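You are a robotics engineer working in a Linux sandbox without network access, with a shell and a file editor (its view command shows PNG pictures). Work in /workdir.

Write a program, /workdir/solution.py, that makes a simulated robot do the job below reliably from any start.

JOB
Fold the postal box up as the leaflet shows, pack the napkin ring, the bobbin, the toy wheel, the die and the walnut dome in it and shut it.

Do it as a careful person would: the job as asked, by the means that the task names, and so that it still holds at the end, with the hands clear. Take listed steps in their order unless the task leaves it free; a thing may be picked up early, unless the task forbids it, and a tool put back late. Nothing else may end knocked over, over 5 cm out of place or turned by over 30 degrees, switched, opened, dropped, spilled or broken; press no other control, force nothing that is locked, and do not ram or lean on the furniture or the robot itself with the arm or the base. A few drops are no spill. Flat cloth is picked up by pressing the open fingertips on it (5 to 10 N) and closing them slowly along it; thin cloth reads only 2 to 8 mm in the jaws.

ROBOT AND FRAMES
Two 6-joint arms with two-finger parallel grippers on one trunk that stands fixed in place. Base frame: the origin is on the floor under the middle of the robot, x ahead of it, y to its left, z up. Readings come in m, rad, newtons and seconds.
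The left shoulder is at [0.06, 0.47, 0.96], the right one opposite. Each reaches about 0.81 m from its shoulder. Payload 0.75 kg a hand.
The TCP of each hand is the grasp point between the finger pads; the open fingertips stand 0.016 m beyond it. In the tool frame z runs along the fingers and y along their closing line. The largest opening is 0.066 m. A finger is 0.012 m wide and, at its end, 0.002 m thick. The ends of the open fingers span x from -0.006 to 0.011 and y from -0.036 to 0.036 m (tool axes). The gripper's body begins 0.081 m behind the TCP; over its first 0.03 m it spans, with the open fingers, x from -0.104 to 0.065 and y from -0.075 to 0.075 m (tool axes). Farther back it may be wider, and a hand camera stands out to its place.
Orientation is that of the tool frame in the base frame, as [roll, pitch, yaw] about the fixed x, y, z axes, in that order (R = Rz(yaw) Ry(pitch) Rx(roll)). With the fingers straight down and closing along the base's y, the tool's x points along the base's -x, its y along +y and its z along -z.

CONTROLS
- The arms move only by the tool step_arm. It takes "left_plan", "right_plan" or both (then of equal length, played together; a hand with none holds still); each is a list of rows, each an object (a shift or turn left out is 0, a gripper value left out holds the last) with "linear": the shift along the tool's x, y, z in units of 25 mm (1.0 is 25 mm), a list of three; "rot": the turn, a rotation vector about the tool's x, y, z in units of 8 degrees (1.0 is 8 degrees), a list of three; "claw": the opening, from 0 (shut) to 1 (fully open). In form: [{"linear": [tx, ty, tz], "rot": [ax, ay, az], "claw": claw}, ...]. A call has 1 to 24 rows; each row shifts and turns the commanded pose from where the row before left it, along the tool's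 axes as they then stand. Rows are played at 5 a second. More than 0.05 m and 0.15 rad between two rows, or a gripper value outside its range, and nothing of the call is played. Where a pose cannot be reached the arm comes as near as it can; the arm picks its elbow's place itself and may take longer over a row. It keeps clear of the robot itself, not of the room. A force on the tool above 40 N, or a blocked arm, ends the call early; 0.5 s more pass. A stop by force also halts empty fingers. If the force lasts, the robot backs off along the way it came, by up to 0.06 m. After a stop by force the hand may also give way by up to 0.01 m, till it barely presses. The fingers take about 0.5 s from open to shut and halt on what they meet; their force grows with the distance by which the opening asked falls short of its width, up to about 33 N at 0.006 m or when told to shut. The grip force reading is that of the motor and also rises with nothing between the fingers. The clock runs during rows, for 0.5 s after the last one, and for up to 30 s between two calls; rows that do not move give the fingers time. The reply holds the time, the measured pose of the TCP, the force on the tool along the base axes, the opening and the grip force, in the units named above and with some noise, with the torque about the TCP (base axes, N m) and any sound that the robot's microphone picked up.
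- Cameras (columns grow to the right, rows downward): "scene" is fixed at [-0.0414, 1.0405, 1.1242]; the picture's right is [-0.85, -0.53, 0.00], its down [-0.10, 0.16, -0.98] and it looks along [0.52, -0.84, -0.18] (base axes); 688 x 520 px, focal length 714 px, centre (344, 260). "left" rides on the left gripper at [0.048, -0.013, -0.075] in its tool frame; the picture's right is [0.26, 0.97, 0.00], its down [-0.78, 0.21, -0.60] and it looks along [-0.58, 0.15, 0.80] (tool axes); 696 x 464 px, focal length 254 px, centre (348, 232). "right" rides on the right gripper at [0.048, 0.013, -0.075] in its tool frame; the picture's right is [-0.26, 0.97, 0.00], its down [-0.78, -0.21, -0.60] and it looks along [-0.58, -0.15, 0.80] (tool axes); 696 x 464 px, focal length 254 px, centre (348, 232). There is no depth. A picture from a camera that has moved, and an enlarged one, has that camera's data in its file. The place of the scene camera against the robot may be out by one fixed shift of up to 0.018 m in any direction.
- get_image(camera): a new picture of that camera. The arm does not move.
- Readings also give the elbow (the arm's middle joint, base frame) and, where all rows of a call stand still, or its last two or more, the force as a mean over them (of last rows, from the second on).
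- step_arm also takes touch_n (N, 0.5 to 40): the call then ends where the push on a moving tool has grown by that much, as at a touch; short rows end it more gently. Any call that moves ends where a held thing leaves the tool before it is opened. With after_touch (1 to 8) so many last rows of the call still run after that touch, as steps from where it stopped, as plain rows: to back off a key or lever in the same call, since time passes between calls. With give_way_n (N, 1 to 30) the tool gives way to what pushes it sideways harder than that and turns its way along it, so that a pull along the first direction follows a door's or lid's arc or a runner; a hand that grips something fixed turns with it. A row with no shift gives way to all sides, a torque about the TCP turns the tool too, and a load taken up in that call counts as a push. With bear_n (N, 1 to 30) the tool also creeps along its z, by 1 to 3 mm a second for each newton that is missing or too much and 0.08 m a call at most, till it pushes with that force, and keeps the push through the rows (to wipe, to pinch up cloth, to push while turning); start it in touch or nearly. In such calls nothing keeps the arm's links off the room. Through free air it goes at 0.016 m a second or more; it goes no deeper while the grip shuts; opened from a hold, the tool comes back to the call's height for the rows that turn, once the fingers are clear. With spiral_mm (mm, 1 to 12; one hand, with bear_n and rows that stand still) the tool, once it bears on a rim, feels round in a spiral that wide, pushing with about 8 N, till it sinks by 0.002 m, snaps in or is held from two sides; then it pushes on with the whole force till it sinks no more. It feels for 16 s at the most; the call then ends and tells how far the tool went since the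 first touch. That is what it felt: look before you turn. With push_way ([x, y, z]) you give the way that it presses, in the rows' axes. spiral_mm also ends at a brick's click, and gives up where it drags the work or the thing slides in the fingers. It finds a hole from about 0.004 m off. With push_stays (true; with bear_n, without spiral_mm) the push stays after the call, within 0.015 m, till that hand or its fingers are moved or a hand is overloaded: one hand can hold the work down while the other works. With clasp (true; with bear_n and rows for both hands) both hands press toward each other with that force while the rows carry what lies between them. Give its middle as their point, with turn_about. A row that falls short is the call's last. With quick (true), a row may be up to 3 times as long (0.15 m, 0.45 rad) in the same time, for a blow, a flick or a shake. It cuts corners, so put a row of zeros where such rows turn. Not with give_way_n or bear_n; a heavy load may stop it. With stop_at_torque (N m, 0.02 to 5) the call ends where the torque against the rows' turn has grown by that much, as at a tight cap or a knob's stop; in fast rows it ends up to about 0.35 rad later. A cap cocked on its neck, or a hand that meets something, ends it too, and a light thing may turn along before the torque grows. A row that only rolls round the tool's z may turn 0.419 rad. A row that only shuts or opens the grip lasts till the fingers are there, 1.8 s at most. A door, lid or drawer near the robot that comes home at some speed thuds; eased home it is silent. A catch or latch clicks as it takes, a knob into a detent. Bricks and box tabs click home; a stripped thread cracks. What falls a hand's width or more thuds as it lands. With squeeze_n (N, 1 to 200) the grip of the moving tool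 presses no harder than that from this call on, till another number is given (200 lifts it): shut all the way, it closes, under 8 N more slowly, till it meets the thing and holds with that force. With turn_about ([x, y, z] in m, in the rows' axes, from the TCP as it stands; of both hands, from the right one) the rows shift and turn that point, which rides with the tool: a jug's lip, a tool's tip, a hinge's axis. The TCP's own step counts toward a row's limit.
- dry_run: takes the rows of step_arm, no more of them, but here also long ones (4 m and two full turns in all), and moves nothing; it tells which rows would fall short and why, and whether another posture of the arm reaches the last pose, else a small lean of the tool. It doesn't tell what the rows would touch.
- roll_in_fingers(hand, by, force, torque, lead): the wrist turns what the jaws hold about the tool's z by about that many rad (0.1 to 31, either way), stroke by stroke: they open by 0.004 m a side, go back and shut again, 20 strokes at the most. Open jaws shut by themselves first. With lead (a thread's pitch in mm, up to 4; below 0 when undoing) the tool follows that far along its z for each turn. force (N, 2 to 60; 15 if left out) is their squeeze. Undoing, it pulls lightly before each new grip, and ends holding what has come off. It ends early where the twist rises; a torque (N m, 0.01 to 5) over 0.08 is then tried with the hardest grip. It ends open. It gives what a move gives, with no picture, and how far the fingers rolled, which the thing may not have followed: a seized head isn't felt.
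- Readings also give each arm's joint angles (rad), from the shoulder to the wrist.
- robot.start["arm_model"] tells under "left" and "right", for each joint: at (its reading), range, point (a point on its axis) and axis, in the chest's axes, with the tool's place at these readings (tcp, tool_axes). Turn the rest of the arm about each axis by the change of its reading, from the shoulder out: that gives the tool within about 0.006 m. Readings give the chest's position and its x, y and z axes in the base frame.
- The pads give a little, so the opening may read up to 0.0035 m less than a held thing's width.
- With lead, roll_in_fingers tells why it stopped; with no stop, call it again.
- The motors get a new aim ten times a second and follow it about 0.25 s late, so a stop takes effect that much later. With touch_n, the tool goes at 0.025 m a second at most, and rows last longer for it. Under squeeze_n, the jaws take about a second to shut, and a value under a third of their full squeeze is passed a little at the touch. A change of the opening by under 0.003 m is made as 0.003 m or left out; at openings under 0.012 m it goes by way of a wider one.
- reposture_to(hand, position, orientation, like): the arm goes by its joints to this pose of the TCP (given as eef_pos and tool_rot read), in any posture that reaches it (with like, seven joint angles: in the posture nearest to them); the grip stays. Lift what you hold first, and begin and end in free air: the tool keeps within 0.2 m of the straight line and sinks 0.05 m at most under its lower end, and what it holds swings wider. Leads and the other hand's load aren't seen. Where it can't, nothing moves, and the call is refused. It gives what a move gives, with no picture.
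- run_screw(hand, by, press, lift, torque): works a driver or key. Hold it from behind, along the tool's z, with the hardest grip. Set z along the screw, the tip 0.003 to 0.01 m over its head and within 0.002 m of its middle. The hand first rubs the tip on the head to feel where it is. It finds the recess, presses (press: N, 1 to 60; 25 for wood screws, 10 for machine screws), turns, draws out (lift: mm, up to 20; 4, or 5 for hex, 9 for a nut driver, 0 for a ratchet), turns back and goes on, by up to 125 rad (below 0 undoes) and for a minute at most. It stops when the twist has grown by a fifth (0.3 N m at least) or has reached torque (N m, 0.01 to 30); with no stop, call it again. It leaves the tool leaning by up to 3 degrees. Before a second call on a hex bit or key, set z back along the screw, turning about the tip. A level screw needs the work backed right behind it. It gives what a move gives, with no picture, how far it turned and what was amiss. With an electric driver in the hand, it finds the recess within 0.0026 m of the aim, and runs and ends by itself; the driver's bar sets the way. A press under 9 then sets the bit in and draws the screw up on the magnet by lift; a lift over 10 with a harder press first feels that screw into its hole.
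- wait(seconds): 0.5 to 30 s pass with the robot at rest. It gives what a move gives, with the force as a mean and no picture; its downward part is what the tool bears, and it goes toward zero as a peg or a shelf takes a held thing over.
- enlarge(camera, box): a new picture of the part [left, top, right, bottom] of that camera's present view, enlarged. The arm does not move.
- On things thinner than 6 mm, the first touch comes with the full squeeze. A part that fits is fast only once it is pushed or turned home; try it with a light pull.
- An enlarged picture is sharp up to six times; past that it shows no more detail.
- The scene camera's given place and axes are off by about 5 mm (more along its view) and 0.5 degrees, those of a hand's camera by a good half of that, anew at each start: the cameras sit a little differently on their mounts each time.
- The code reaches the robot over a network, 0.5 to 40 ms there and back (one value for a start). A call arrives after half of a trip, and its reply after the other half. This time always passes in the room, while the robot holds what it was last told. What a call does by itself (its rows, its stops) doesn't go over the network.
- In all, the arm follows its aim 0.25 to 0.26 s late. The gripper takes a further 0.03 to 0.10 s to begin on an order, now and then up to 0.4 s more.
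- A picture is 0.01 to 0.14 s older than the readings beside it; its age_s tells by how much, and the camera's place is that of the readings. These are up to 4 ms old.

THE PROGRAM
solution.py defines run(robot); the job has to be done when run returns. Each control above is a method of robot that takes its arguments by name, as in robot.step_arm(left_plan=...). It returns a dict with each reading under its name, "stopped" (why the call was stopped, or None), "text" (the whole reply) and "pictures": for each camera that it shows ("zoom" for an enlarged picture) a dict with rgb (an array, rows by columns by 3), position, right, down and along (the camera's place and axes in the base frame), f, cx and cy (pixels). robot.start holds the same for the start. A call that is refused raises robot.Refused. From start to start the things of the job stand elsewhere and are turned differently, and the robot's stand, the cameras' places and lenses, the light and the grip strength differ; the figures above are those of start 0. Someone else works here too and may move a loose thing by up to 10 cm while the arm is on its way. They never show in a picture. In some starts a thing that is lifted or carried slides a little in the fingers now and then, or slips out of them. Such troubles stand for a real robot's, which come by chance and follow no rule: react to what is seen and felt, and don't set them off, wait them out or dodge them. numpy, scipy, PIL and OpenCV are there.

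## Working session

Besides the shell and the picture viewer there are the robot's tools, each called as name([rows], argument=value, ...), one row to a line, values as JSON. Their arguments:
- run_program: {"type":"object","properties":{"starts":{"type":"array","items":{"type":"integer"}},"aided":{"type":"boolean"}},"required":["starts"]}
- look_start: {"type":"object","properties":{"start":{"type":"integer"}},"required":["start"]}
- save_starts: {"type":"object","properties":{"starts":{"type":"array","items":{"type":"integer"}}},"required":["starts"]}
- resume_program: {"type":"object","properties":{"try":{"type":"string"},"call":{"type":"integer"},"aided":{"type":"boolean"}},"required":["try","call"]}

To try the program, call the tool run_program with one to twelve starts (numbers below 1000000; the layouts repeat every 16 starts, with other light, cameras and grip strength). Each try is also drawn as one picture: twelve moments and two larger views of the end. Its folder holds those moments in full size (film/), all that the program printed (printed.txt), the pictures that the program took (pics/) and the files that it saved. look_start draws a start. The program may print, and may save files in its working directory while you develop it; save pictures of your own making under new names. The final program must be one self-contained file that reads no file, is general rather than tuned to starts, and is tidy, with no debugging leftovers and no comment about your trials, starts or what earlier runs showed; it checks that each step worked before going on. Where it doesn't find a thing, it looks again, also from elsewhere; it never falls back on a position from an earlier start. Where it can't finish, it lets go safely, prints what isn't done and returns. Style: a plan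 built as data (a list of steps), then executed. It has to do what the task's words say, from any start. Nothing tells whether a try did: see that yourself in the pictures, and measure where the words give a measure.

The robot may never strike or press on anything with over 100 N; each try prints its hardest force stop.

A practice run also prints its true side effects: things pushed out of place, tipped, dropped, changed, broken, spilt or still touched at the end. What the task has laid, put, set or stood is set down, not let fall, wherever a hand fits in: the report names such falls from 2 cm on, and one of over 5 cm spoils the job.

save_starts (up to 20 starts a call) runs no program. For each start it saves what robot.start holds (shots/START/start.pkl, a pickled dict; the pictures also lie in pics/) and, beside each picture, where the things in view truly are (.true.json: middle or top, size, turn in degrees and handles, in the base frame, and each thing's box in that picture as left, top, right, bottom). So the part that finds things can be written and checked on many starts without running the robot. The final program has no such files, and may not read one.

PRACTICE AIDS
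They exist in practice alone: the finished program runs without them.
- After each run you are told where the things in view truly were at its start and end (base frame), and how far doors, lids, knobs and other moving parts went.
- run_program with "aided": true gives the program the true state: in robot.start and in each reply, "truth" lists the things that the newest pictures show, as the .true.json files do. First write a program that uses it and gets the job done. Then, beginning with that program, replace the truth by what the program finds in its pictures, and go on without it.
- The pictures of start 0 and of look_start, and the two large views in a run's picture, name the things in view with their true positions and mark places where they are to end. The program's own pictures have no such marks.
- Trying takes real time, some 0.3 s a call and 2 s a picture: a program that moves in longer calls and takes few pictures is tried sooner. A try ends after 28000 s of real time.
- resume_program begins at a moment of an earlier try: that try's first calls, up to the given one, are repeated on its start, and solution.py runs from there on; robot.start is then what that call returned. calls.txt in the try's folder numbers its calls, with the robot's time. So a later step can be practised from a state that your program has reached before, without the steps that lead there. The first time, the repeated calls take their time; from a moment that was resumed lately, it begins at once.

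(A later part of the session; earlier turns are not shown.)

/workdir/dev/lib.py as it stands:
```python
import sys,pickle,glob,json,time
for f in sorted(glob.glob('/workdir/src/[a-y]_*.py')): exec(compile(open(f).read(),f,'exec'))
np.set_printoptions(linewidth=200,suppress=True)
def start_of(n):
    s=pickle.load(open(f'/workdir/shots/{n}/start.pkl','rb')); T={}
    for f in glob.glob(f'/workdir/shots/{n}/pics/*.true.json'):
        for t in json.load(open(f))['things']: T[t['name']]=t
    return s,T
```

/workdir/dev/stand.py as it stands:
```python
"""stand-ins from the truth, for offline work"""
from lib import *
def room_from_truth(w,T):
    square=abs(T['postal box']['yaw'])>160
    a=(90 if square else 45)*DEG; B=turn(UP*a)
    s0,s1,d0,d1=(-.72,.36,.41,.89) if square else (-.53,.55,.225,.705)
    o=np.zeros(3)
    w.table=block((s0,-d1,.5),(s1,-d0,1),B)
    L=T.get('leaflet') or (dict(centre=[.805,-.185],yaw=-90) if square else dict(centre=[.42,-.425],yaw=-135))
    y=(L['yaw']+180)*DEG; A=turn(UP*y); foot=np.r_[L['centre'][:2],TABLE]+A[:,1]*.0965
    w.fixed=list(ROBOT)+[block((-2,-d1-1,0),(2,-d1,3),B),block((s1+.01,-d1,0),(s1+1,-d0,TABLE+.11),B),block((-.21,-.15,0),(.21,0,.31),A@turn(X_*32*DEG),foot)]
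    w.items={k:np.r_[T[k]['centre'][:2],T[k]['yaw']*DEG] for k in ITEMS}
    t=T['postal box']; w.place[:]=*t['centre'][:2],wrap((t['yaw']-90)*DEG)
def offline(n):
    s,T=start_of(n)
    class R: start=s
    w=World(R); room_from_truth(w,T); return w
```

```bash
cd /workdir; sed -n 330,520p src/j_two.py; cat src/m_run.py
```

```text
        return [solid for back, lid in course[::-4]
                for solid in panel_solids({**angles, "back wall": back * DEG, "lid": lid * DEG}, 10 * MM)]

    def ways(self, angles):
        course, solids = self.course(angles), panel_solids(angles, 6 * MM)
        holders = pins([(0, 0, 1.5), (25, 0, 1.5)], self.passed(angles, course), panel_solids(angles, 4 * MM))
        ways = [Way(poses, cost, [(-0.08, 0, 0), (0.08, 0, 0)], figures=hand)
                for hand, poses, cost in self.swings(angles, course, (34, 24))]
        return [way.held_by("back", holders) for way in ways if way.room(solids) > 0]

    def push(self, world, way):
        """Pin the box and push the lid along its course. Gives the hand's poses as a function, and the last angles."""
        arm = world.arms[way.hand]

        def at(step, off=0.0):
            return world.to_base(self.pose(*step, *way.figures, off))

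        take_places(world, way, raised(at(self.course(world.angles)[0], 32), 0.05), 22)
        world.look(arm.hand, self.panels)
        course = self.course(world.angles)
        arm.move([at(course[0], 32)], step=10 * MM, free=True)
        for part in np.array_split(course, 2):
            arm.move([at(step) for step in part], step=16 * MM, rest=0)
            note(world, arm, f"swing {part[-1].round()}", 2)
        return at, course[-1]

    def do(self, world, way):
        arm, (at, last) = world.arms[way.hand], self.push(world, way)
        back = np.linspace(last, (42, 0), 9)[1:]
        arm.move([at(step) for step in back] + [at(back[-1], 15), raised(at(back[-1], 15), 0.05)], step=20 * MM)
        unpin(world, way.holders[0])
        world.angles = self.result(world.angles)
        world.disturbed()
        world.inspect(arm.hand, self.panels)


class Shut(Raise):
    """Lay the lid over, brace the box from behind, and tuck the flap in. Its spring is what holds the lid."""

    what = "shut the lid"
    LEVEL = np.linspace((88, 48), (88, 70), 6)[1:]              # the lid's way on once the box is no longer pinned

    def done(self, world):
        return lid_height(world.angles) < 76

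    def result(self, angles):
        return {**angles, **dict.fromkeys(["back wall", "lid", "lid flap"], 90 * DEG)}

    @staticmethod
    def course(angles):
        rising = Raise.course(angles)
        return np.vstack([rising, np.linspace(rising[-1], (88, 48), 8)[1:]]) if rising[-1, 1] < 44 else rising

    @staticmethod
    def bracing(flip, side, behind=0.0, up=0.0):
        """One fingertip on the table and the other at the back wall."""
        R = turn(X_ * side * DEG) @ axes(leaning(32 * DEG, -X_), flip * np.array([cos(32), 0, sin(32)]))
        at = np.array([-138.5 - behind, 0, up - 1.5 + 4.8 * abs(sin(side))]) * MM
        at[1] -= 0.056 * flip * R[1, 1]
        return at - R @ (TIP - Y_ * flip * 0.028), R, 0.056

    @staticmethod
    def tucking(flip, lean, slope, beyond, off=0.0, dip=22.6, opening=52):
        """One fingertip on the lid, which has this slope, and the other before the flap, so far beyond its crease."""
        E, t = panel_frames({"back wall": 88 * DEG, "lid": (92 - slope) * DEG})["lid"]
        R = axes(E @ (sin(dip), 0, cos(dip)), flip * E @ (-cos(dip), 0, sin(dip))) @ turn(Y_ * lean * DEG)
        at = E @ (-244.4 - beyond, 0, -1.5 - off - 4.8 * abs(sin(lean))) * MM + t
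        return at - R @ (TIP - Y_ * flip * opening * MM / 2), R, opening * MM

    def ways(self, angles):
        course, solids, ways = self.course(angles), panel_solids(self.result(angles), 6 * MM), []
        holders = pins([(83.2, v, 44.5) for v in (0, 35, -35)], self.passed(angles, course),
                       panel_solids(angles, 4 * MM, Lock.panels + NAMES[1:7]))
        tuckers = [Way([self.tucking(*hand, *at) for at in ((22, 30, 45), (17, -5), (9, -5), (0, -5, 0, -6, 66),
                                                              (17, 29))],
                       (hand[1] / 55) ** 2, [(0.08, 0, 0)], figures=hand)
                   for hand in product((1, -1), range(-30, 31, 10))]
        for (hand, poses, cost), flip in product(self.swings(angles, course, (32,)), (1, -1)):
            n, brace = len(poses), (flip, hand[1] * 0.7)
            poses = [*poses, self.pose(*self.LEVEL[-1], *hand), self.bracing(*brace, 15, 50), self.bracing(*brace)]
            way = Way(poses, cost, [(-0.14, 0, 0), (0.08, 0, 0)], figures=hand, brace=brace)
            if way.room(solids) > 0:
                ways.append(way.held_by("back", holders, slice(n)).held_by("back", tuckers, slice(n, None)))
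        return ways

    def do(self, world, way):
        arm, (holder, tucker) = world.arms[way.hand], way.holders

        def tucking(*figures):
            return world.to_base(self.tucking(*tucker.figures, *figures))

        at, last = self.push(world, way)
        unpin(world, holder)
        arm.move([at(step) for step in self.LEVEL if step[1] > last[1]], step=6 * MM)
        note(world, arm, "level", 2)
        world.angles = {**world.angles, "back wall": 88 * DEG, "lid": 70 * DEG}
        world.disturbed(3 * MM, DEG)
        world.travel(tucker.hand, tucking(22, 30, 45))
        world.look(tucker.hand, ["lid", "lid flap"])
        arm.other.move([tucking(22, 30, 15)], step=10 * MM, free=True)
        arm.other.move([tucking(22, 30), tucking(17, 29)], step=4 * MM)
        note(world, arm.other, "on lid", 2)
        world.angles["lid"] = 75 * DEG
        self.brace(world, arm, way)
        self.tuck(world, arm.other, tucking, tucker.figures[0])
        p, R = arm.pose()
        arm.move([(p + UP * 0.006, R), (p + UP * 0.07 - level(world.place[2]) * 0.03, R)], step=12 * MM)
        p, R = arm.other.pose()
        arm.other.move([(p + UP * 0.02, R)], step=3 * MM)
        note(world, arm.other, "off", 2)
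        arm.other.move([(p + UP * 0.05 + level(world.place[2]) * 0.02, R)], step=8 * MM)
        world.angles = self.result(world.angles)
        world.disturbed()
        world.inspect(tucker.hand, self.panels)

    def brace(self, world, arm, way):
        def at(*figures):
            return world.to_base(self.bracing(*way.brace, *figures))

        (p, R), forwards = arm.pose(arm.goal), level(world.place[2])
        arm.move([(p + UP * 0.015 - forwards * 0.008, R), (p + UP * 0.03 - forwards * 0.07, R)], step=12 * MM)
        arm.swing(arm.joints_for(*at(15, 50)[:2]), 0.056)
        arm.move([at(12, 7)], step=10 * MM, free=True)
        arm.settle(*at(2, 6)[:2], tries=1)
        arm.move([at()], step=3 * MM, rest=0)
        arm.bear(at(), 24, -way.brace[0])
        note(world, arm, "braced", 2)
        world.shift(world.place + forwards * (world.point_in_box(arm.tip(way.brace[0]))[0] + 0.0895))

    @staticmethod
    def tuck(world, arm, at, finger):
        back = -level(world.place[2])
        for beyond, force in (((24, 18, 13), 1), ((9, 5), 4), ((1, -2), 6), ((-5,), 7)):
            arm.trace([at(17, b) for b in beyond], finger, back * force - UP * 1.5, most=9)
            note(world, arm, f"tuck {beyond[-1]}")
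        arm.insist(at(17, -5), finger, back * 7 - UP * 1.5)
        note(world, arm, "tucked", 2)
        for slopes in ((15, 13, 11), (9,)):
            arm.trace([at(slope, -5) for slope in slopes], finger, back * 7 - UP * 1.5, most=9)
        arm.insist(at(9, -5), finger, back * 7 - UP * 1.5)
        note(world, arm, "entered", 2)
        arm.trim = np.zeros(6)
        arm.trace([at(9, -5, 0, dip, opening) for dip, opening in ((21, 56), (18, 61), (14, 66), (9, 66), (4, 66))],
                  -finger, -UP * 2, most=4)
        note(world, arm, "clear", 2)
        for slopes in ((7, 5, 3), (1, -1)):
            arm.trace([at(slope, -5, 0, slope - 6, 66) for slope in slopes], -finger, -UP * 5, most=6)
        arm.insist(at(-1, -5, 0, -7, 66), -finger, -UP * 5)
        note(world, arm, "home", 2)


class Home:
    """Press the lid down till it is flush with the walls."""

    tries = 3
    what = "press the lid home"
    panels = ["back wall", "lid"]

    def done(self, world):
        return lid_height(world.angles) < 49

    def result(self, angles):
        return {**angles, "back wall": 90 * DEG, "lid": 90 * DEG}

    def ways(self, angles):
        return pins([(40, v, 42.5) for v in (0, 25, -25)], panel_solids(angles, 8 * MM), ())

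    def do(self, world, way):
        arm = world.arms[way.hand]
        world.travel(arm.hand, world.to_base(way.pose(0)))
        pose = world.to_base(way.pose(1))
        arm.settle(*raised(pose, 38 * MM)[:2], tries=1)
        for heights in (range(32, 7, -4), (6, 3, 0)):
            arm.trace([raised(pose, up * MM) for up in heights], 0, -UP * 4, most=6)
        arm.insist(pose, 0, -UP * 4)
        note(world, arm, "home", 2)
        arm.move([raised(pose, 0.02), raised(pose, 0.06)])
        world.angles = self.result(world.angles)
        world.disturbed(2 * MM, DEG)
        world.inspect(arm.hand, self.panels)


# ---------------------------------------------------------------- the job

def make_plan():
    plan = [Fold(f"{side} side", *angles) for side in ("right", "left") for angles in ((24, 30), (55, 68), (84, 89, True))]
    plan += [Ear(f"{side} {end} ear") for end in ("front", "back") for side in ("right", "left")]
    plan += [Fold("inner wall", 16, 21), Fold("inner wall", 45, 62), Fold("inner wall", 72, 84, True), Lock()]
    plan += [Fold(f"{side} lid wing", *angles) for side in ("right", "left") for angles in ((50, 68), (88, 94, True))]
    plan += [Fold("lid flap", 25, 54, True), Fold("lid flap", 50, 56, True)]
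    return plan + [Lift(), Raise(), *map(Pack, ITEMS), Shut(), Home()]


def let_go(world):
    """After a mishap: take the weight off, open the fingers and lift the hands clear, a pinning hand last."""
    for arm in sorted(world.arms.values(), key=lambda arm: abs(arm.width - 4 * MM) < MM):
        p, R = arm.pose()
        if arm.load or arm.tip()[2] > TABLE + 0.1 and world.gaps(arm.hand, p[None], R[None], arm.width)[0] > 0.01:
            continue
        back = unit(UP - R[:, 2])
        try:
            arm.opening = arm.width if arm.squeeze < 5 else arm.opening
            arm.move([(p + UP * 4 * MM, R)])
            arm.grip(min(OPEN, arm.width + 0.014 * (arm.squeeze > 2)), squeeze_n=200)
            arm.move([(p + back * 0.03, R), (p + back * 0.05 + UP * 0.035, R)], step=12 * MM)
        except (Failed, world.robot.Refused):
            with suppress(Failed, world.robot.Refused):
                arm.grip(min(OPEN, arm.width + 0.014 * (arm.squeeze > 2)), squeeze_n=200)
                arm.swing(arm.q - [0, 0.2, 0, 0, 0, 0])


def take_stock(world, step):
    """Find out anew how the box and the things lie."""
    let_go(world)
    world.disturbed(15 * MM, 6 * DEG)
    near, far = sorted(HANDS, key=lambda hand: np.linalg.norm(world.arms[hand].tip()[:2] - world.place[:2]))
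    world.rest(far)
    world.inspect(near, step.panels)
    if world.items:
        find_items(world, list(world.items))


def carry_out(world, planner, steps):
    """Do the first of these steps, and try again till the pictures show it done."""
    step, tries, unsure = steps[0], 0.0, False
    while unsure or not step.done(world):
        if tries >= step.tries + unsure:
            raise Failed(f"could not {step.what}")
        way = None
        try:
            if unsure:
                take_stock(world, step)
                unsure = False
                continue
            way = planner.prepare(steps)
            if way.role is None:
                world.rest(HANDS[way.hand == "left"])
            step.do(world, way, *[planner] * isinstance(step, Pack))
            tries += 1
        except (Failed, world.robot.Refused) as trouble:
            print(f"Trying to {step.what}: {trouble}.")
            tries, unsure = tries + getattr(trouble, "weight", 1), True
            if way and not isinstance(trouble, Moved):
                planner.distrust(step, way)


def run(robot):
    world, plan = World(robot), make_plan()
    try:
        survey(world)
        planner = Planner(world)
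        while plan:
            carry_out(world, planner, plan)
            del plan[0]
        print("The box is folded, packed and shut.")
    except (Failed, robot.Refused) as trouble:
        print(f"Giving up: {trouble}. Not done: {'; '.join(step.what for step in plan)}.")
        let_go(world)
    for hand in HANDS:
        with suppress(Failed, robot.Refused):
            world.rest(hand)
```

```bash
cd /workdir; cat src/k_items.py dev/rig.py
```

```text
# ---------------------------------------------------------------- carrying the things

GRIPS = {"napkin ring": (15, 7), "bobbin": (28, 10), "toy wheel": (12, 5), "die": (17, 7),
         "walnut dome": (10, 3)}                                # height of the hold and the tips' way past it, mm
LEANS = (0, 12, -12, 24, -24, 34, -34, 42, -42, 49, -49)
YAWS = np.arange(0, 360, 15) * DEG


def holding(name, at, lean, yaws, floor=TABLE):
    """Tool poses that hold a thing standing at a place, closing along each of the yaws."""
    R = box_frame(np.outer(yaws, UP))[1] @ axes(-UP, X_) @ turn(Y_ * lean * DEG)
    height, past = np.array(GRIPS[name]) * MM
    return np.asarray(at)[..., None, :2] @ np.eye(2, 3) + UP * (floor + height) + R @ (UP * past - TIP), R


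def hovering(p, R):
    """Where the tool waits over a hold, with the thing in its camera's sight."""
    return p + UP * 0.04 - R[..., 2] * 0.025


def hold_scores(world, hand, name, at, lean, yaws, opening, floor=TABLE, card=True):
    """How well a hand can hold a thing at a place, at each yaw; 1 is ample."""
    p, R = holding(name, at, lean, yaws, floor)
    p, R = np.stack([p, hovering(p, R)], 1), np.stack([R, R], 1)
    q = world.arms[hand].joints_for(p, R)
    score = np.minimum(joint_margin(q) / 0.12, 1.3)
    i = np.flatnonzero(score > 0)
    if len(i):
        solids = world.obstacles(hand, but=name, arms=False, thick=HALF * card)
        gaps = [distance(placed(BODY, p[i], R[i]), solids) / 0.02, distance(fingers_at(p[i], R[i], opening), solids) / 0.006,
                (distance(link_points(hand, q[i], p[i], R[i]), solids) - 0.035) / 0.02,
                (placed(CORNERS, p[i], R[i])[..., 2] - TABLE) / 0.02]
        score[i] = np.min([score[i], *(gap.min((1, 2)) for gap in gaps)], 0)
    return score - (lean / 75) ** 2


def pick_yaws(world, name):
    """The ways in which the fingers may close on a thing, and what each costs. They set a die square by themselves."""
    if name != "die":
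        return YAWS, 0
    askew = np.tile([0, 8, -8, 16, -16], 4)
    return world.items[name][2] + (np.repeat(range(0, 360, 90), 5) + askew) * DEG, (askew / 28) ** 2


def picks(world, name, card=True):
    """The scores and yaws of each hand and lean that can pick a thing up."""
    found, (yaws, cost) = {}, pick_yaws(world, name)
    for hand, lean in product(HANDS, LEANS):
        opening = min(OPEN, ITEMS[name][0] * MM + 0.022)
        score = hold_scores(world, hand, name, world.items[name], lean, yaws, opening, card=card) - cost
        if score.max() > 0:
            found[hand, lean] = score, yaws
    return found


def transport(world, name, options, to, floor=TABLE):
    """The best (score, hand, lean, yaw at the thing, yaw at the place) to bring a thing to a place."""
    best = (0, None)
    for (hand, lean), (first, yaws) in options.items():
        if first.max() > best[0]:
            second = hold_scores(world, hand, name, to, lean, YAWS, ITEMS[name][0] * MM + 0.008, floor)
            arm = world.arms[hand]
            qa, qb = (np.nan_to_num(arm.joints_for(*holding(name, at, lean, y)))
                      for at, y in ((world.items[name], yaws), (to, YAWS)))
            far = 0.1 * np.abs(qa[:, None] - qb).max(2) + 0.02 * np.abs(qa - arm.goal).max(1)[:, None]
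            score = np.minimum(first[:, None], second) / (1 + far)
            i, j = np.unravel_index(score.argmax(), score.shape)
            if score[i, j] > best[0]:
                best = score[i, j], hand, lean, yaws[i], YAWS[j]
    return best if best[1] else None


def carry(world, name, to, slot=None):
    """Bring a thing to a place on the table, or to a slot in the box. If that fails, it is set down where it was."""
    width, floor = ITEMS[name][0] * MM, TABLE + 2 * HALF * (slot is not None)
    choice = transport(world, name, picks(world, name), to, floor)
    if choice is None:
        raise Failed(f"no hand can bring the {name} there")
    _, hand, lean, yaw, last_yaw = choice
    arm, was, low = world.arms[hand], world.items[name].copy(), 0.0

    def pose(at, yaw, level_of, up=0.0):
        p, R = holding(name, at, lean, [yaw], level_of)
        return p[0] + UP * (up + low), R[0]

    def set_down(at, yaw, level_of):
        arm.move([pose(at, yaw, level_of, 12 * MM)], free=True)
        arm.move([pose(at, yaw, level_of, -MM)], step=3 * MM)
        arm.load = None
        arm.grip(min(OPEN, arm.width + 0.009), squeeze_n=200)
        world.items[name] = np.r_[at[:2], yaw]
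        if world.boxed(at):
            world.packed[name] = world.items.pop(name)
        p, R = pose(at, yaw, level_of)
        arm.move([(p + UP * 0.035, R), (hovering(p, R), R)], step=10 * MM)
        note(world, arm, "left " + name, 2)

    world.rest(arm.other.hand)
    p, R = pose(was, yaw, TABLE)
    world.travel(hand, (hovering(p, R), R, OPEN))
    spot(world, hand, name)
    at = world.items[name]
    if np.linalg.norm((at - was)[:2]) > 15 * MM:
        raise Moved(f"the {name} has moved")
    if name == "die":
        askew = wrap(4 * (at[2] - yaw)) / 4
        yaw += askew - np.clip(askew, -16 * DEG, 16 * DEG)
    arm.move([(*pose(at, yaw, TABLE, 0.03), min(OPEN, width + 0.022))], free=True)
    arm.move([pose(at, yaw, TABLE)], free=True)
    arm.grip(0, squeeze_n=18)
    note(world, arm, "took " + name, 2)
    if not width - 14 * MM < arm.width < width + 6 * MM:
        raise Failed(f"the {name} is not in the fingers")
    low, arm.load = arm.pose()[0][2] - pose(at, yaw, TABLE)[0][2], (name, arm.width)
    try:
        world.ferry(hand, name, pose(at, yaw, TABLE), pose(to, last_yaw, TABLE), 0.05 * (slot is not None))
        if slot is not None:
            heading = world.place[2]
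            world.look(hand, held=[body + arm.tip() * UP - UP * (TABLE + GRIPS[name][0] * MM) for body in item_bodies(name, arm.tip())])
            to, last_yaw = world.to_base((np.r_[slot, 0], np.eye(3)))[0], last_yaw + world.place[2] - heading
        set_down(to, last_yaw, floor)
    except Failed:
        if name in world.items:
            world.items[name] = np.r_[arm.tip()[:2], 0]
        if arm.load:
            arm.opening, (p, R) = 0.0, arm.pose()
            arm.move([(p * [1, 1, 0] + UP * pose(at, yaw, TABLE, 0.053)[0][2], R)])
            world.ferry(hand, name, raised(arm.pose(), -0.053), pose(at, yaw, TABLE), 0)
            set_down(at, yaw, TABLE)
        raise
    return hand


class Pack:
    """Set a thing down in the box. The things stand like the five on a die, so the fingers fit between them."""

    tries, panels = 5, ()
    SLOTS = {"napkin ring": (-38, -34), "bobbin": (-3, 0), "toy wheel": (-38, 34), "die": (32, -34), "walnut dome": (32, 34)}

    def __init__(self, name):
        self.name, self.what, self.slot = name, f"pack the {name}", np.array(self.SLOTS[name]) * MM
        self.known = {}

    def done(self, world):
        return self.name in world.packed

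    def result(self, angles):
        return angles

    def ways(self, angles):
        before = list(self.SLOTS.items())[:list(ITEMS).index(self.name)]
        walls, ways = panel_solids(angles, 2.5 * MM), []
        others = walls + [item_solid(name, np.array(slot) * MM, HALF) for name, slot in before]
        for lean in LEANS:
            for pose in zip(*holding(self.name, self.slot, lean, YAWS[::2], HALF), [(ITEMS[self.name][0] + 8) * MM] * 12):
                ways.append(Way([raised(pose, 0.06), pose], (lean / 70) ** 2, [(*self.slot, 0)], lean=lean))
        return [way for way in ways if way.room(walls) > 6 * MM and way.room((), others) > MM]

    def fetching(self, world, angles, places):
        """For each hand and lean, how well the thing can be picked up with the box at each place."""
        (t, B), walls, scores = box_frame(places), panel_solids(angles, HALF), {}
        near = np.flatnonzero(np.linalg.norm(places[:, :2] - world.items[self.name][:2], axis=1) < 0.34)
        for key, (score, yaws) in picks(world, self.name, card=False).items():
            best = np.argsort(-score)[:8]
            p, R = holding(self.name, world.items[self.name], key[1], yaws[best])
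            pts = np.concatenate([placed(CORNERS, p, R), fingers_at(p, R, OPEN)[:, FINGER_CORNERS]], 1)
            gaps = distance((pts[:, None] - t[near, None]) @ B[near], walls).min(2)
            scores[key] = np.full(len(places), score.max())
            scores[key][near] = np.minimum(score[best, None], gaps / 0.02 - 0.3).max(0)
        return scores

    def scores(self, world, ways, angles, places):
        """How well the thing can be packed with the box at each place: in one go, or by taking it anew on the way."""
        def put():
            return {(hand, lean): np.max([fitness(way, hand, places, world, world.fixed) for way in ways if way.lean == lean], 0)
                    for hand in HANDS for lean in {way.lean for way in ways}}

        puts = remembered(self.known, (places,), put)
        takes = remembered(self.known, (places, *world.items.values()), lambda: self.fetching(world, angles, places))
        none = [np.full(len(places), -1.0)]
        anew = np.minimum(np.max([*takes.values(), *none], 0), np.max([puts[key] for key in puts if abs(key[1]) < 30] + none, 0))
        return np.max([np.minimum(takes[key], puts[key]) for key in takes if key in puts] + [anew * 0.6], 0)

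    def do(self, world, way, planner):
        others = [world.point_in_box(np.r_[at[:2], 0])[:2] for at in world.packed.values()] + [(1, 1)]
        slots = np.array([self.SLOTS[self.name], *self.SLOTS.values(), *product(range(-50, 41, 5), range(-45, 46, 5))]) * MM
        slot = slots[np.minimum(cKDTree(others).query(slots)[0], 0.044).argmax()]
        to = world.to_base((np.r_[slot, 0], np.eye(3)))[0]
        if (transport(world, self.name, picks(world, self.name), to, TABLE + 2 * HALF) or [0])[0] < ENOUGH / 2:
            planner.bring_nearer(self.name, to)
        carry(world, self.name, to, slot)
from lib import *
import lib, traceback
from stand import room_from_truth
class Counted:
    """counts the robot's calls so that a try can be resumed at a mark"""
    def __init__(s,robot,n=0): s.r=robot; s.n=n; s.start=robot.start; s.Refused=robot.Refused; s.truth={}; s.clock=0
    def __getattr__(s,k):
        if k.startswith('_'): raise AttributeError(k)
        def call(**o):
            s.n+=1; r=getattr(s.r,k)(**o); s.clock=r.get('clock',s.clock)
            if r.get('pictures'): s.truth={t['name']:t for t in r.get('truth',[])}; TRUE.update(s.truth)
            for l in r['text'].split('\n'):
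                if re.search('(?i)sound|microphone|click|thud|crack',l): print('   SOUND',s.n,l[:100])
            if k=='step_arm' and 'w' in OPT:
                h='left' if 'left_plan' in o else 'right'; a=OPT['w'].arms[h]
                LOG.append(dict(n=s.n,h=h,aim=inverse(h,*a.command),goal=a.goal.copy(),sense=a.sense.copy(),bias=a.bias.copy(),trim=a.trim.copy(),boost=a.boost,rows=len(o[h+'_plan']),r={k:v for k,v in r.items() if k.startswith(h) or k in('stopped','clock')},by=sys._getframe(3).f_code.co_name))
            if r.get('stopped'): print('   STOP',s.n,r['stopped'][:120])
            return r
        return call
LOG=[]; LAST={}; SHOTS=[]; TRUE={}; OPT=dict(level=1,sync=True,scene=False)
def tell(w):
    d={k[11:]:round(t['now']) for k,t in w.robot.truth.items() if 'now' in t}
    for k,t in w.robot.truth.items():
        if k=='postal box': d['box']=(*t['centre'][:2],(t['yaw']-90)%360,t['tilt'])
        if k in ITEMS: d[k]=(*t['centre'],t['tilt'])
    def differs(a,b): return a!=b if np.isscalar(a) or np.isscalar(b) else (np.abs(np.subtract(a,b))>([.0025,.0025,1.5 if a[2]>1 else .002,1.5])).any()
    ch={k:v for k,v in d.items() if differs(LAST.get(k,0),v)}; LAST.update(ch)
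    if ch: print('   T',w.robot.n,str(ch).replace("'",''))
_picture=World.picture
def picture(w,hand):
    pic=_picture(w,hand); n=w.robot.n
    cv2.imwrite(f'p{n:04d}.png',pic['rgb'][...,::-1])
    if hand=='scene': tell(w); return pic
    a=w.arms[hand]
    SHOTS.append(dict(n=n,hand=hand,pic={k:v for k,v in pic.items() if k!='rgb'},cam=w.camera(hand),x=w.x.copy(),P=w.P.copy(),angles=dict(w.angles),q=a.q.copy(),width=a.width,mount=a.mount,travel=a.travel,truth=dict(TRUE),shown=list(w.robot.truth),tag=sys._getframe(1).f_code.co_name,step=OPT.get('step'),items=pickle.loads(pickle.dumps((w.items,w.packed)))))
    tell(w); return pic
World.picture=picture
def true_angles(w): return {**w.angles,**{k[11:]:t['now']*DEG for k,t in TRUE.items() if 'now' in t and k[11:] in PANELS}}
def true_place(): t=TRUE['postal box']; return np.r_[t['centre'][:2],wrap((t['yaw']-90)*DEG)]
def scene_shot(w):
    pic=OPT['scenepic']; c,R=stated_camera(pic); t,B=box_frame(w.place)
    px,d=project(pic,c,R,t+B@(-.04,0,.06)); h=pic['f']*.17/d
    box=[int(max(0,px[0]-h*1.3)),int(max(0,px[1]-h)),int(min(688,px[0]+h*1.3)),int(min(520,px[1]+h))]
    z=w.robot.enlarge(camera='scene',box=box)['pictures']['zoom']; cv2.imwrite(f's{w.robot.n:04d}.png',z['rgb'][...,::-1]); tell(w)
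def note(w,arm,tag,level=1):
    if w is None: print('     ',tag,arm.force.round()); return
    t=[(w.point_in_box(arm.tip(f))/MM).round(1) for f in (1,-1)]; g=arm.pose(arm.goal); p=arm.pose()
    B=box_frame(w.place)[1]
    print(f'  {w.robot.n} {tag}: {arm.hand[0]} tips {t[0]} {t[1]} lag {((g[0]-p[0])@B/MM).round(1)} F {(arm.force@B).round()} w {arm.width/MM:.1f}/{arm.opening/MM:.1f} sq {arm.squeeze:.0f}'.replace('  ',' ').replace('  ',' '))
    if level>1 and OPT['level']>1:
        if OPT['scene']: scene_shot(w)
        else: w.picture(arm.hand)
def report(w,route):
    B=w.table[1]; f=lambda pl:f'{(pl[:2]@B[:2,:2]*[1,-1]).round(3)} {pl[2]/DEG:.0f}'
    pl,ways,ch,_,c=route[0]; way=chosen(ways,ch)
    print(f'  route from {f(w.place)} ->',f(pl) if (pl!=w.place).any() else 'here',way.hand,f'cost {way.cost:.2f} score {1.3-c**(1/3):.2f}',{k:v for k,v in way.__dict__.items() if k in('most','flip','tilt','grip','top','figures')},(way.jaws.flip,way.jaws.lean) if hasattr(way,'jaws') else '')
def seen(w,hand,fit,free):
    if SHOTS: SHOTS[-1]['free']=list(free)
    if fit is None: print(f'  {w.robot.n} look: no fit'); return
    ta=true_angles(w); x=w.x+fit['gain']@fit['x'][:6]; e=x[36:]-true_place() if TRUE else np.zeros(3)
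    print(f"  {w.robot.n} look {hand[0]} n {fit['count']} good {fit['good']:.2f}{'' if fit['sound'] else ' UNSOUND'} dx {(fit['x'][:3]/MM).round(1)} err {(e[:2]/MM).round(1)} {wrap(e[2])/DEG:.1f}",{k:(round(fit['angles'][k]/DEG),round(ta[k]/DEG) if 'postal box '+k in w.robot.truth else None) for k in free} or '')
def measure(w,hand,free,doubt):
    view=View(w.picture(hand)); print(f'  doubt {doubt:.1f}',end=''); return w.match(hand,view,free)
def note_room(found,angle,before,behind,ends,score,at,heading): print(f'  room angle {angle/DEG:.1f} before {before:.3f} behind {behind:.3f} ends {np.round(ends,2)} leaflet {score:.2f} {at.round(3)} {heading/DEG:.0f}')
def item_error(w,name,at): return ((at[:2]-TRUE[name]['centre'][:2]-(w.place-true_place())[:2])/MM).round(1) if name in TRUE else ''
def note_items(w,fits): print('  items',' '.join(f'{k[:3]} {c:.1f} {s:.2f} {item_error(w,k,at)}' for k,(c,s,at) in fits.items()))
def note_spot(w,name,score,at,costs):
    if SHOTS: SHOTS[-1]['name']=name
    print(f'  {w.robot.n} spot {name} {score:.2f} moved {((at-w.items[name])[:2]/MM).round(1)} err {item_error(w,name,at)}',{k[:3]:round(float(v),1) for k,v in costs.items()})
_stock=take_stock
def counted_stock(w,step):
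    OPT['fails']=OPT.get('fails',0)+1
    if OPT['fails']>OPT.get('maxfails',2): raise SystemExit
    _stock(w,step)
lib.take_stock=counted_stock; lib.note_room=note_room; lib.note_items=note_items; lib.note_spot=note_spot
lib.note=note; lib.report=report; lib.seen=seen; lib.measure=measure
def state(w,k):
    d={k:v for k,v in w.__dict__.items() if k not in('robot','arms')}
    return pickle.dumps((d,{h:{k:v for k,v in a.__dict__.items() if k not in('robot','errors','view','other')} for h,a in w.arms.items()},LAST,TRUE,k))
def mark(w,k,extra=''):
    open(f'mark{w.robot.n}.pkl','wb').write(state(w,k)); print('MARK',w.robot.n,f'{w.robot.clock:.0f}s {time.time()-OPT["t0"]:.0f}s  [{k}]',extra); done()
def begin(robot,run=None,call=0,**opt):
    sys.stdout=open('out.txt','w',buffering=1); OPT.update(opt,t0=time.time())
    w=World(Counted(robot,call)); k=0; OPT['w']=w
    if run:
        d,arms,last,true,k=pickle.load(open(glob.glob(f'/workdir/runs/{run}*/mark{call}.pkl')[0],'rb'))
        w.x[:]=d.pop('x'); w.__dict__.update(d); LAST.update(last); TRUE.update(true)
        for h,a in w.arms.items(): a.__dict__.update(arms[h])
        pics=pickle.load(open(glob.glob(f'/workdir/runs/{run}*/pics.pkl')[0],'rb'))
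    else: pics=robot.start['pictures']; TRUE.update({t['name']:t for t in robot.start.get('truth',[])})
    pickle.dump(pics,open('pics.pkl','wb')); OPT['scenepic']=pics['scene']
    for h,a in w.arms.items(): a.view=View(pics[h]); a.view.hidden=grown(finger_mask(a.view,a,OPEN),12)
    return w,k
def truth_survey(w):
    pics=w.robot.start['pictures']
    for h,a in w.arms.items(): a.mount,g=fit_mount(pics[h],h,a.width); print(h,g)
    room_from_truth(w,TRUE); w.disturbed(.005,.02); w.rest('left'); w.inspect('right'); w.rest('right'); w.inspect('left')
def go(w,k0,k1=99,levels={},plan=None):
    plan=plan or make_plan(); P=Planner(w)
    try:
        for k in range(k0,min(k1,len(plan))):
            OPT['step']=k; OPT['level']=levels.get(k,1); mark(w,k,plan[k].what); carry_out(w,P,plan[k:])
        mark(w,k+1,'end')
    except (Exception,SystemExit): traceback.print_exc(file=sys.stdout,limit=-3,chain=False)
    finally: done()
def whole(robot,k1=99,levels={},**opt):
    w,k=begin(robot,**opt)
    try: survey(w)
    except Exception: traceback.print_exc(file=sys.stdout); return done()
    go(w,0,k1,levels)
    for h in HANDS:
        with suppress(Failed): w.rest(h)
def done(): pickle.dump(SHOTS,open('shots.pkl','wb')); pickle.dump(LOG,open('log.pkl','wb'))
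```

```bash
cd /workdir; cat src/l_plan.py
```

```text
# ---------------------------------------------------------------- where the box has to lie for each step

ENOUGH = 0.15                                                   # the least score at which a way is taken


def fitness(way, hand, places, world, solids):
    """How well a hand can go a way with the box at each place; 1 is ample room in the joints and all round."""
    t, B = box_frame(places)
    fit = np.full(len(places), -1.0)
    wrists = placed(way.p - 0.2 * way.R[..., 2], t, B) - shoulder(hand)
    i = np.flatnonzero((wrists ** 2).sum(2).max(1) < 0.602 ** 2)
    if len(i):
        p, R = placed(way.p, t[i], B[i]), B[i, None] @ way.R
        q = inverse(hand, p, R)
        fit[i] = np.minimum(joint_margin(q) / 0.12, -distance(placed(way.support, t[i], B[i]), [world.table]).max(1) / 0.012)
        p, R, q, i = (part[fit[i] > 0] for part in (p, R, q, i))
    if len(i):
        gaps = np.minimum(distance(placed(way.outline, t[i], B[i]), solids).min(1),
                          distance(link_points(hand, q, p, R), solids).min((1, 2)) - 0.035)
        fit[i] = np.minimum(fit[i], gaps / 0.015)
    return np.minimum(fit, 1.3) - way.cost


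def best_ways(ways, places, world, solids):
    """For each place the best score, and the numbers of that way, of its hand and of the other hand's ways."""
    front = int(level(world.place[2]) @ (shoulder("right") - shoulder("left")) > 0)
    best, choice, known = np.full(len(places), -1.0), np.zeros((len(places), 4), int), {}
    for k in np.argsort([way.cost for way in ways]):
        way = ways[k]
        if not all(len(suit) for _, suit in way.helpers):
            continue
        for h in {None: (0, 1), "left": (0,), "right": (1,), "front": (front,), "back": (1 - front,)}[way.role]:
            i = np.flatnonzero(best < 1.3 - way.cost)
            score, picked = fitness(way, HANDS[h], places[i], world, solids), np.tile([k, h, 0, 0], (len(i), 1))
            for n, (holders, suit) in enumerate(way.helpers):
                if (h, n) not in known:
                    known[h, n] = np.array([fitness(other, HANDS[1 - h], places, world, solids) for other in holders])
                scores = known[h, n][suit][:, i]
                score, picked[:, 2 + n] = np.minimum(score, scores.max(0)) + 0.01 * score, suit[scores.argmax(0)]
            better = score > best[i]
            best[i[better]], choice[i[better]] = score[better], picked[better]
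    return best, choice


def chosen(ways, choice):
    way = ways[choice[0]]
    way.hand, way.holders = HANDS[choice[1]], [holders[k] for (holders, _), k in zip(way.helpers, choice[2:])]
    for holder in way.holders:
        holder.hand = HANDS[1 - choice[1]]
    return way


def card_points(angles):
    """Points along the card's cut edges and over its panels, box frame."""
    frames = panel_frames(angles)
    grid = np.array(list(product(np.arange(-320, 180, 30), np.arange(-120, 121, 30)))) * MM
    return np.vstack([edge_points(angles, slice(None, None, 6))[0]] + [
        grid[inside(PANELS[name]["poly"], grid)] @ R[:, :2].T + t for name, (R, t) in frames.items()])


def lying(stages, places, world):
    """How well the card lies at each place, at all these angles: clear of what stands round it, its base on the table."""
    t, B = box_frame(places)
    base = np.c_[PANELS["base"]["poly"], np.zeros(4)]
    pts = np.unique(np.vstack([card_points(angles) for angles in stages]).round(4), axis=0)
    return np.minimum(distance(placed(pts, t, B), world.fixed).min(1) / 0.012,
                      -distance(placed(base, t, B), [world.table]).max(1) / 0.01)


def stages_of(step, angles):
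    """The card's angles before a step, half way and after it."""
    after = step.result(angles)
    return [angles, {name: (angles[name] + after[name]) / 2 for name in angles}, after]


def low_points(angles, ways=()):
    """Where the card and the hands come as low as the things stand, box frame."""
    pts = np.vstack([card_points(angles), *(way.outline for way in ways)])
    return pts[pts[:, 2] < 0.042]


class Planner:
    """Chooses a place of the box for each step, gets it there, and clears the things out of its way."""

    def __init__(self, world):
        self.world, self.known, self.tables, self.reaches = world, {}, {}, {}
        self.passed_on, self.failed = set(), []
        centre, axes_of, half, _ = world.table

        def grid(margin, *steps):
            spans = (np.arange(margin - size, size - margin, step) for size, step in zip(half, steps))
            return centre[:2] + np.array(list(product(*spans))) @ axes_of[:2, :2].T

        square = np.arctan2(*axes_of[1::-1, 0])
        square += np.pi * (abs(wrap(square - world.place[2])) > np.pi / 2)
        headings = {round(wrap(square + a * DEG - world.place[2]) / (4 * DEG)) for a in (-10, 0, 10)} | {0}
        places = np.array([(*spot, world.place[2] + k * 4 * DEG) for spot in grid(0.08, 0.02, 0.012) for k in headings])
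        near = np.min([np.linalg.norm(places[:, :2] - shoulder(hand)[:2], axis=1) for hand in HANDS], 0) < 0.7
        self.places = places[near & (lying([dict.fromkeys(NAMES[1:], 90 * DEG)], places, world) > 0.5)]
        spots = grid(0.04, 0.02, 0.02)
        free = distance(np.c_[spots, np.full(len(spots), TABLE + 0.045)], world.fixed) > 0.045
        self.spots = spots[free & (np.linalg.norm(spots - world.place[:2] - 0.25 * level(square)[:2], axis=1) < 0.45)]

    def ways(self, step, angles):
        key = step, *(round(a / (6 * DEG)) for a in angles.values())
            self.known[key] = step.ways(angles)
            for way in self.known[key]:
                way.cost += sum(0.15 for failed, R in self.failed if failed is step and np.abs(way.R[1] - R).max() < 0.08)

    def distrust(self, step, way):
        """Prefer other ways to one that has failed."""
        self.failed.append((step, way.R[1]))
        self.known, self.tables = ({key: value for key, value in kept.items() if key[0] is not step}
                                   for kept in (self.known, self.tables))

    def scores(self, step, angles, places, slack=0.0):
        """The step's ways, with the best score and the choice among them at each place."""
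        ways, lies = self.ways(step, angles), lying(stages_of(step, angles), places, self.world) + slack
        score, choice = np.full(len(lies), -1.0), np.zeros((len(lies), 4), int)
        if isinstance(step, Pack):
            score = step.scores(self.world, ways, angles, places) if step.name in self.world.items else lies
        else:
            score[lies > 0], choice[lies > 0] = best_ways(ways, places[lies > 0], self.world, self.world.fixed)
        return ways, np.minimum(score, lies), choice

    def room_left(self, ways, choice, angles, places, names):
        """How far the card and the hand stay from each of these things, at each place."""
        t, B = box_frame(places)
        at = np.einsum("kni,nij->nkj", np.array([self.world.items[name] for name in names]).reshape(-1, 1, 3) - t, B)
        gaps = cKDTree(low_points(angles)[:, :2]).query(at[..., :2])[0]
        for k in np.unique(choice[:, 0]):
            pts, i = ways[k].outline[ways[k].outline[:, 2] < 0.042, :2], choice[:, 0] == k
            gaps[i] = np.minimum(gaps[i], cKDTree(pts).query(at[i, :, :2])[0])
        return gaps

    def route(self, steps, stuck=()):
        """For each step a place of the box, the way that suits there, the card's angles and the cost."""
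        world, places, names = self.world, np.vstack([self.world.place, self.places]), list(self.world.items)
        moved = np.array(list(product((0, 1), repeat=len(names))), bool).reshape(2 ** len(names), -1)
        value = (0.4 * moved.sum(1) ** 2 + moved @ [50 * (name in stuck) for name in names])[:, None]
        last = np.zeros(1, int)
        angles, stages, stay, loaded = world.angles, [], True, bool(world.packed)
        for step in steps:
            key = step, *(at.tobytes() for at in world.items.values() if isinstance(step, Pack))
            if key not in self.tables:
                self.tables[key] = angles, *self.scores(step, angles, self.places)
            planned, ways, score, choice = self.tables[key]
            here = self.scores(step, planned if stages else angles, places[:1], 0.5) if stay else (ways, [-1], choice[:1])
            score, choice, stay = np.r_[here[1], score], np.vstack([here[2], choice]), here[1][0] > ENOUGH
            i = np.flatnonzero(score >= min(ENOUGH, score.max()))
            cost = np.where(score[i] > ENOUGH, (1.3 - np.minimum(score[i], 1.3)) ** 3, 20)
            gaps = np.vstack([self.room_left(w, choice[k], angles, places[k], names) + slack
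                              for w, k, slack in ((here[0], i[i == 0], 0.008), (ways, i[i > 0], 0))])
            apart = np.linalg.norm(places[last, None, :2] - places[i, :2], axis=2)
            spin = np.abs(wrap(places[last, None, 2] - places[i, 2]))
            moving = np.where(spin <= 1.8 * apart, 0.8 + 2 * apart + spin, 30) * (last[:, None] != i) * (1 + loaded)
            total = value[:, :, None].astype("f4") + moving.astype("f4")
            value = total.min(1) + cost + 40 * (~moved @ (gaps < 0.04).T)
            stages.append((i, total.argmin(1), cost, (here[0], ways), choice, angles))
            angles, last = step.result(angles), i
            if isinstance(step, Pack):
                moved, loaded = moved | (np.array(names) == step.name), True
        (subset, k), route = np.unravel_index(value.argmin(), value.shape), []
        for i, before, cost, ways, choice, angles in stages[::-1]:
            route.insert(0, (places[i[k]], ways[int(i[k] > 0)], choice[i[k]], angles, cost[k]))
            k = before[subset, k]
        return route

    def taken(self, route):
        """The table's ground that the card and the low parts of the hands need along a route."""
        last = self.world.place
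        pts = [placed(low_points(self.world.angles), *box_frame(last))]
        for place, ways, choice, angles, _ in route:
            pts.append(placed(low_points(angles, [ways[choice[0]]]), *box_frame(place)))
            between = np.linspace(last, place, int(np.linalg.norm((place - last)[:2]) / 0.03) + 2)[1:-1]
            pts += list(placed(low_points(angles), *box_frame(between)))
            last = place
        return cKDTree(np.vstack(pts)[:, :2])

    def reach(self, hand, lean):
        """How well a hand, at a lean, can hold a thing on each spot of the bare table."""
        if (hand, lean) not in self.reaches:
            p, R = holding("walnut dome", self.spots, lean, YAWS)
            score = np.minimum(joint_margin(inverse(hand, p, R)[..., None, :]) / 0.12, 1.3)
            i, j = np.nonzero(score > 0)
            score[i, j] = np.minimum(score[i, j], distance(placed(CORNERS, p[i, j], R[j]), self.world.fixed).min(1) / 0.02)
            self.reaches[hand, lean] = score.max(1) - (lean / 75) ** 2
        return self.reaches[hand, lean]

    def free_spots(self, name, ground):
        others = np.array([at[:2] for other, at in self.world.items.items() if other != name] + [(9, 9)])
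        return (np.linalg.norm(self.spots[:, None] - others, axis=2).min(1) > 0.068) & (ground.query(self.spots)[0] > 0.048)

    def stand(self, name, merit, onward):
        """Stand a thing on the spot of the highest merit that it can be brought to and taken on from."""
        world, best = self.world, (0, None)
        options, was = picks(world, name), world.items[name]
        can = np.max([np.minimum(score.max(), self.reach(*key)) for key, (score, _) in options.items()] + [0 * merit], 0)
        merit = np.where((can > 0) & (merit > 0), merit + np.minimum(can, 0.6), 0) - np.linalg.norm(self.spots - was[:2], axis=1)
        for k in np.argsort(-merit)[:40]:
            choice = merit[k] > 0 and best[0] < 0.5 and transport(world, name, options, self.spots[k])
            if choice:
                world.items[name] = np.r_[self.spots[k], choice[4]]
                best = max(best, (min(choice[0], onward()), k), key=lambda option: option[0])
                world.items[name] = was
        return best[1] is not None and carry(world, name, self.spots[best[1]])

    def park(self, name, route, packing):
        """Stand a thing off a route's ground, best where it is handy for packing, or else where the other hand can take it."""
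        def easily():
            now = max((score.max() - abs(lean) / 150 for (_, lean), (score, _) in picks(self.world, name).items()), default=0)
            return max(now / 5, min(now, self.scores(packing[0], packing[1][3], packing[1][0][None])[1][0]))

        ground = self.taken(route)
        keys, free = list(product(HANDS, LEANS)), self.free_spots(name, ground)
        handy = np.max([self.reach(*key) - abs(key[1]) / 100 for key in keys], 0) * free
        if self.stand(name, handy, easily):
            return True
        if name in self.passed_on:
            return False
        self.passed_on.add(name)
        tried = picks(self.world, name)
        onward = np.max([np.minimum(self.reach(*key), np.minimum(self.reach(*key), handy).max())
                         for key in keys if key not in tried] + [0 * handy], 0)
        return self.stand(name, onward * self.free_spots(name, self.taken([])), easily)

    def bring_nearer(self, name, to):
        """Stand a thing where a hand can take it on to a place in the box."""
        def onward():
            return (transport(world, name, picks(world, name), to, floor) or [0])[0]

        world, floor = self.world, TABLE + 2 * HALF
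        merit = np.max([np.minimum(self.reach(hand, lean), hold_scores(
            world, hand, name, to, lean, YAWS, ITEMS[name][0] * MM + 0.008, floor).max()) for hand, lean in product(HANDS, LEANS)], 0)
        self.stand(name, merit * self.free_spots(name, self.taken([])), onward)

    def drag(self, to):
        """Press both fingertips on the card and slide it to a place, or as far that way as one hand can."""
        world, ways = self.world, []
        start, walls = world.place.copy(), panel_solids(world.angles, 5 * MM)
        held = [item_solid(name, np.r_[world.point_in_box(np.r_[at[:2], 0])[:2]], HALF) for name, at in world.packed.items()]
        spots = [(u, v) for u in (0, 35, -35) for v in (0, 35, -35)]
        if bend(world.angles, "back wall") < 3:
            spots += [(-180, 0), (-240, 0)]
        for (u, v), yaw, lean, opening in product(spots, range(0, 360, 45), (0, 15, -15, 30, -30, 42, -42), (56, 8)):
            if opening > 8 or held:
                R = axes(-UP, level(yaw * DEG)) @ turn(Y_ * lean * DEG)
                at = np.array([u, v, 1.5 + 4.8 * abs(sin(lean))]) * MM
                pose = at - R @ TIP, R, opening * MM
                tips = [at * [1, 1, 0] + s * R[:, 1] * opening * MM / 2 for s in (1, -1)]
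                way = Way([raised(pose, 0.06), pose], (lean / 60) ** 2 + np.hypot(u + 40, v) / 900 + (opening < 56) / 4, tips)
                if way.room(walls, walls + held) > 0:
                    ways.append(way)
        across = world.table[1][:2, 1]
        sideways = np.r_[across * ((to - start)[:2] @ across), 0]
        for corner in (to, start + sideways, to - sideways):
            path = np.linspace(start, corner, 7)
            lies = lying([world.angles], path, world)
            if lies.min() > min(lies[0], lies[-1], 0.6) - 0.2 and np.linalg.norm((corner - start)[:2]) > 0.01:
                break
        else:
            path = np.linspace(start, to, 7)
        solids = world.fixed + [item_solid(*item) for item in world.items.items()]
        scores = np.array([[np.minimum.accumulate(fitness(way, hand, path, world, solids)) for hand in HANDS] for way in ways])
        if not ways or scores[..., 1].max() <= ENOUGH:
            raise Failed("no hand can slide the box")
        merit = np.where(scores > ENOUGH, scores + np.arange(7), -1)[..., 1:]
        k, h, far = np.unravel_index(merit.argmax(), merit.shape)
        self.slide(ways[k], world.arms[HANDS[h]], path[far + 1])

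    def slide(self, way, arm, end):
        world, start = self.world, self.world.place.copy()
        world.rest(HANDS[arm.hand == "left"])
        world.travel(arm.hand, world.to_base(way.pose(0)))
        world.look(arm.hand)
        if np.linalg.norm((world.place - start)[:2]) > 0.025:
            return
        start = world.place.copy()
        pose = world.to_base(way.pose(1))
        arm.move([raised(pose, 10 * MM)], step=12 * MM, free=True)
        arm.move([pose], step=4 * MM, rest=0)
        arm.bear(pose, 12)
        first, length = arm.tip(), np.linalg.norm((end - start)[:2])
        pull = np.r_[unit((end - start)[:2]), 0] * 4
        for part in np.array_split(np.linspace(start, end, int(length / 0.01) + 5)[1:], int(length / 0.06) + 1):
            arm.press([(t + B @ way.p[1], B @ way.R[1]) for t, B in zip(*box_frame(part))], 12, step=14 * MM, shove=pull)
            note(world, arm, "drag")
        share = (arm.tip() - first)[:2] @ (end - start)[:2] / length ** 2
        p, R = arm.pose()
        arm.move([(p + UP * 0.015, R), (p + UP * 0.08, R, OPEN)], step=15 * MM)
        world.shift(start + (end - start) * np.clip(share, 0, 1.1))
        world.disturbed(4 * MM + 0.05 * length, 3 * DEG)
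        world.inspect(arm.hand)

    def prepare(self, steps):
        """Make the first of these steps possible, and give the way to do it."""
        world, stuck = self.world, set()
        for _ in range(16):
            route = self.route(steps, stuck)
            place, ways, choice, _, cost = route[0]
            report(world, route)
            if cost > 10:
                raise Failed("there is no place for the box where the hands can do this")
            now, moving = self.taken(route[:1]), (place != world.place).any()
            in_way = [name for name, at in world.items.items() if now.query(at[:2])[0] < 0.03 + 0.008 * moving
                      and name not in stuck and (moving or not isinstance(steps[0], Pack))]
            if in_way:
                in_way.sort(key=lambda name: -max((score.max() for score, _ in picks(world, name).values()), default=0))
                packing = {step.name: (step, stage) for step, stage in zip(steps, route) if isinstance(step, Pack)}
                stuck = set() if any(self.park(name, route, packing[name]) for name in in_way) else stuck | set(in_way)
            elif moving:
                self.drag(place)
            else:
                return chosen(ways, choice)
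        raise Failed("the box could not be brought into place")
```

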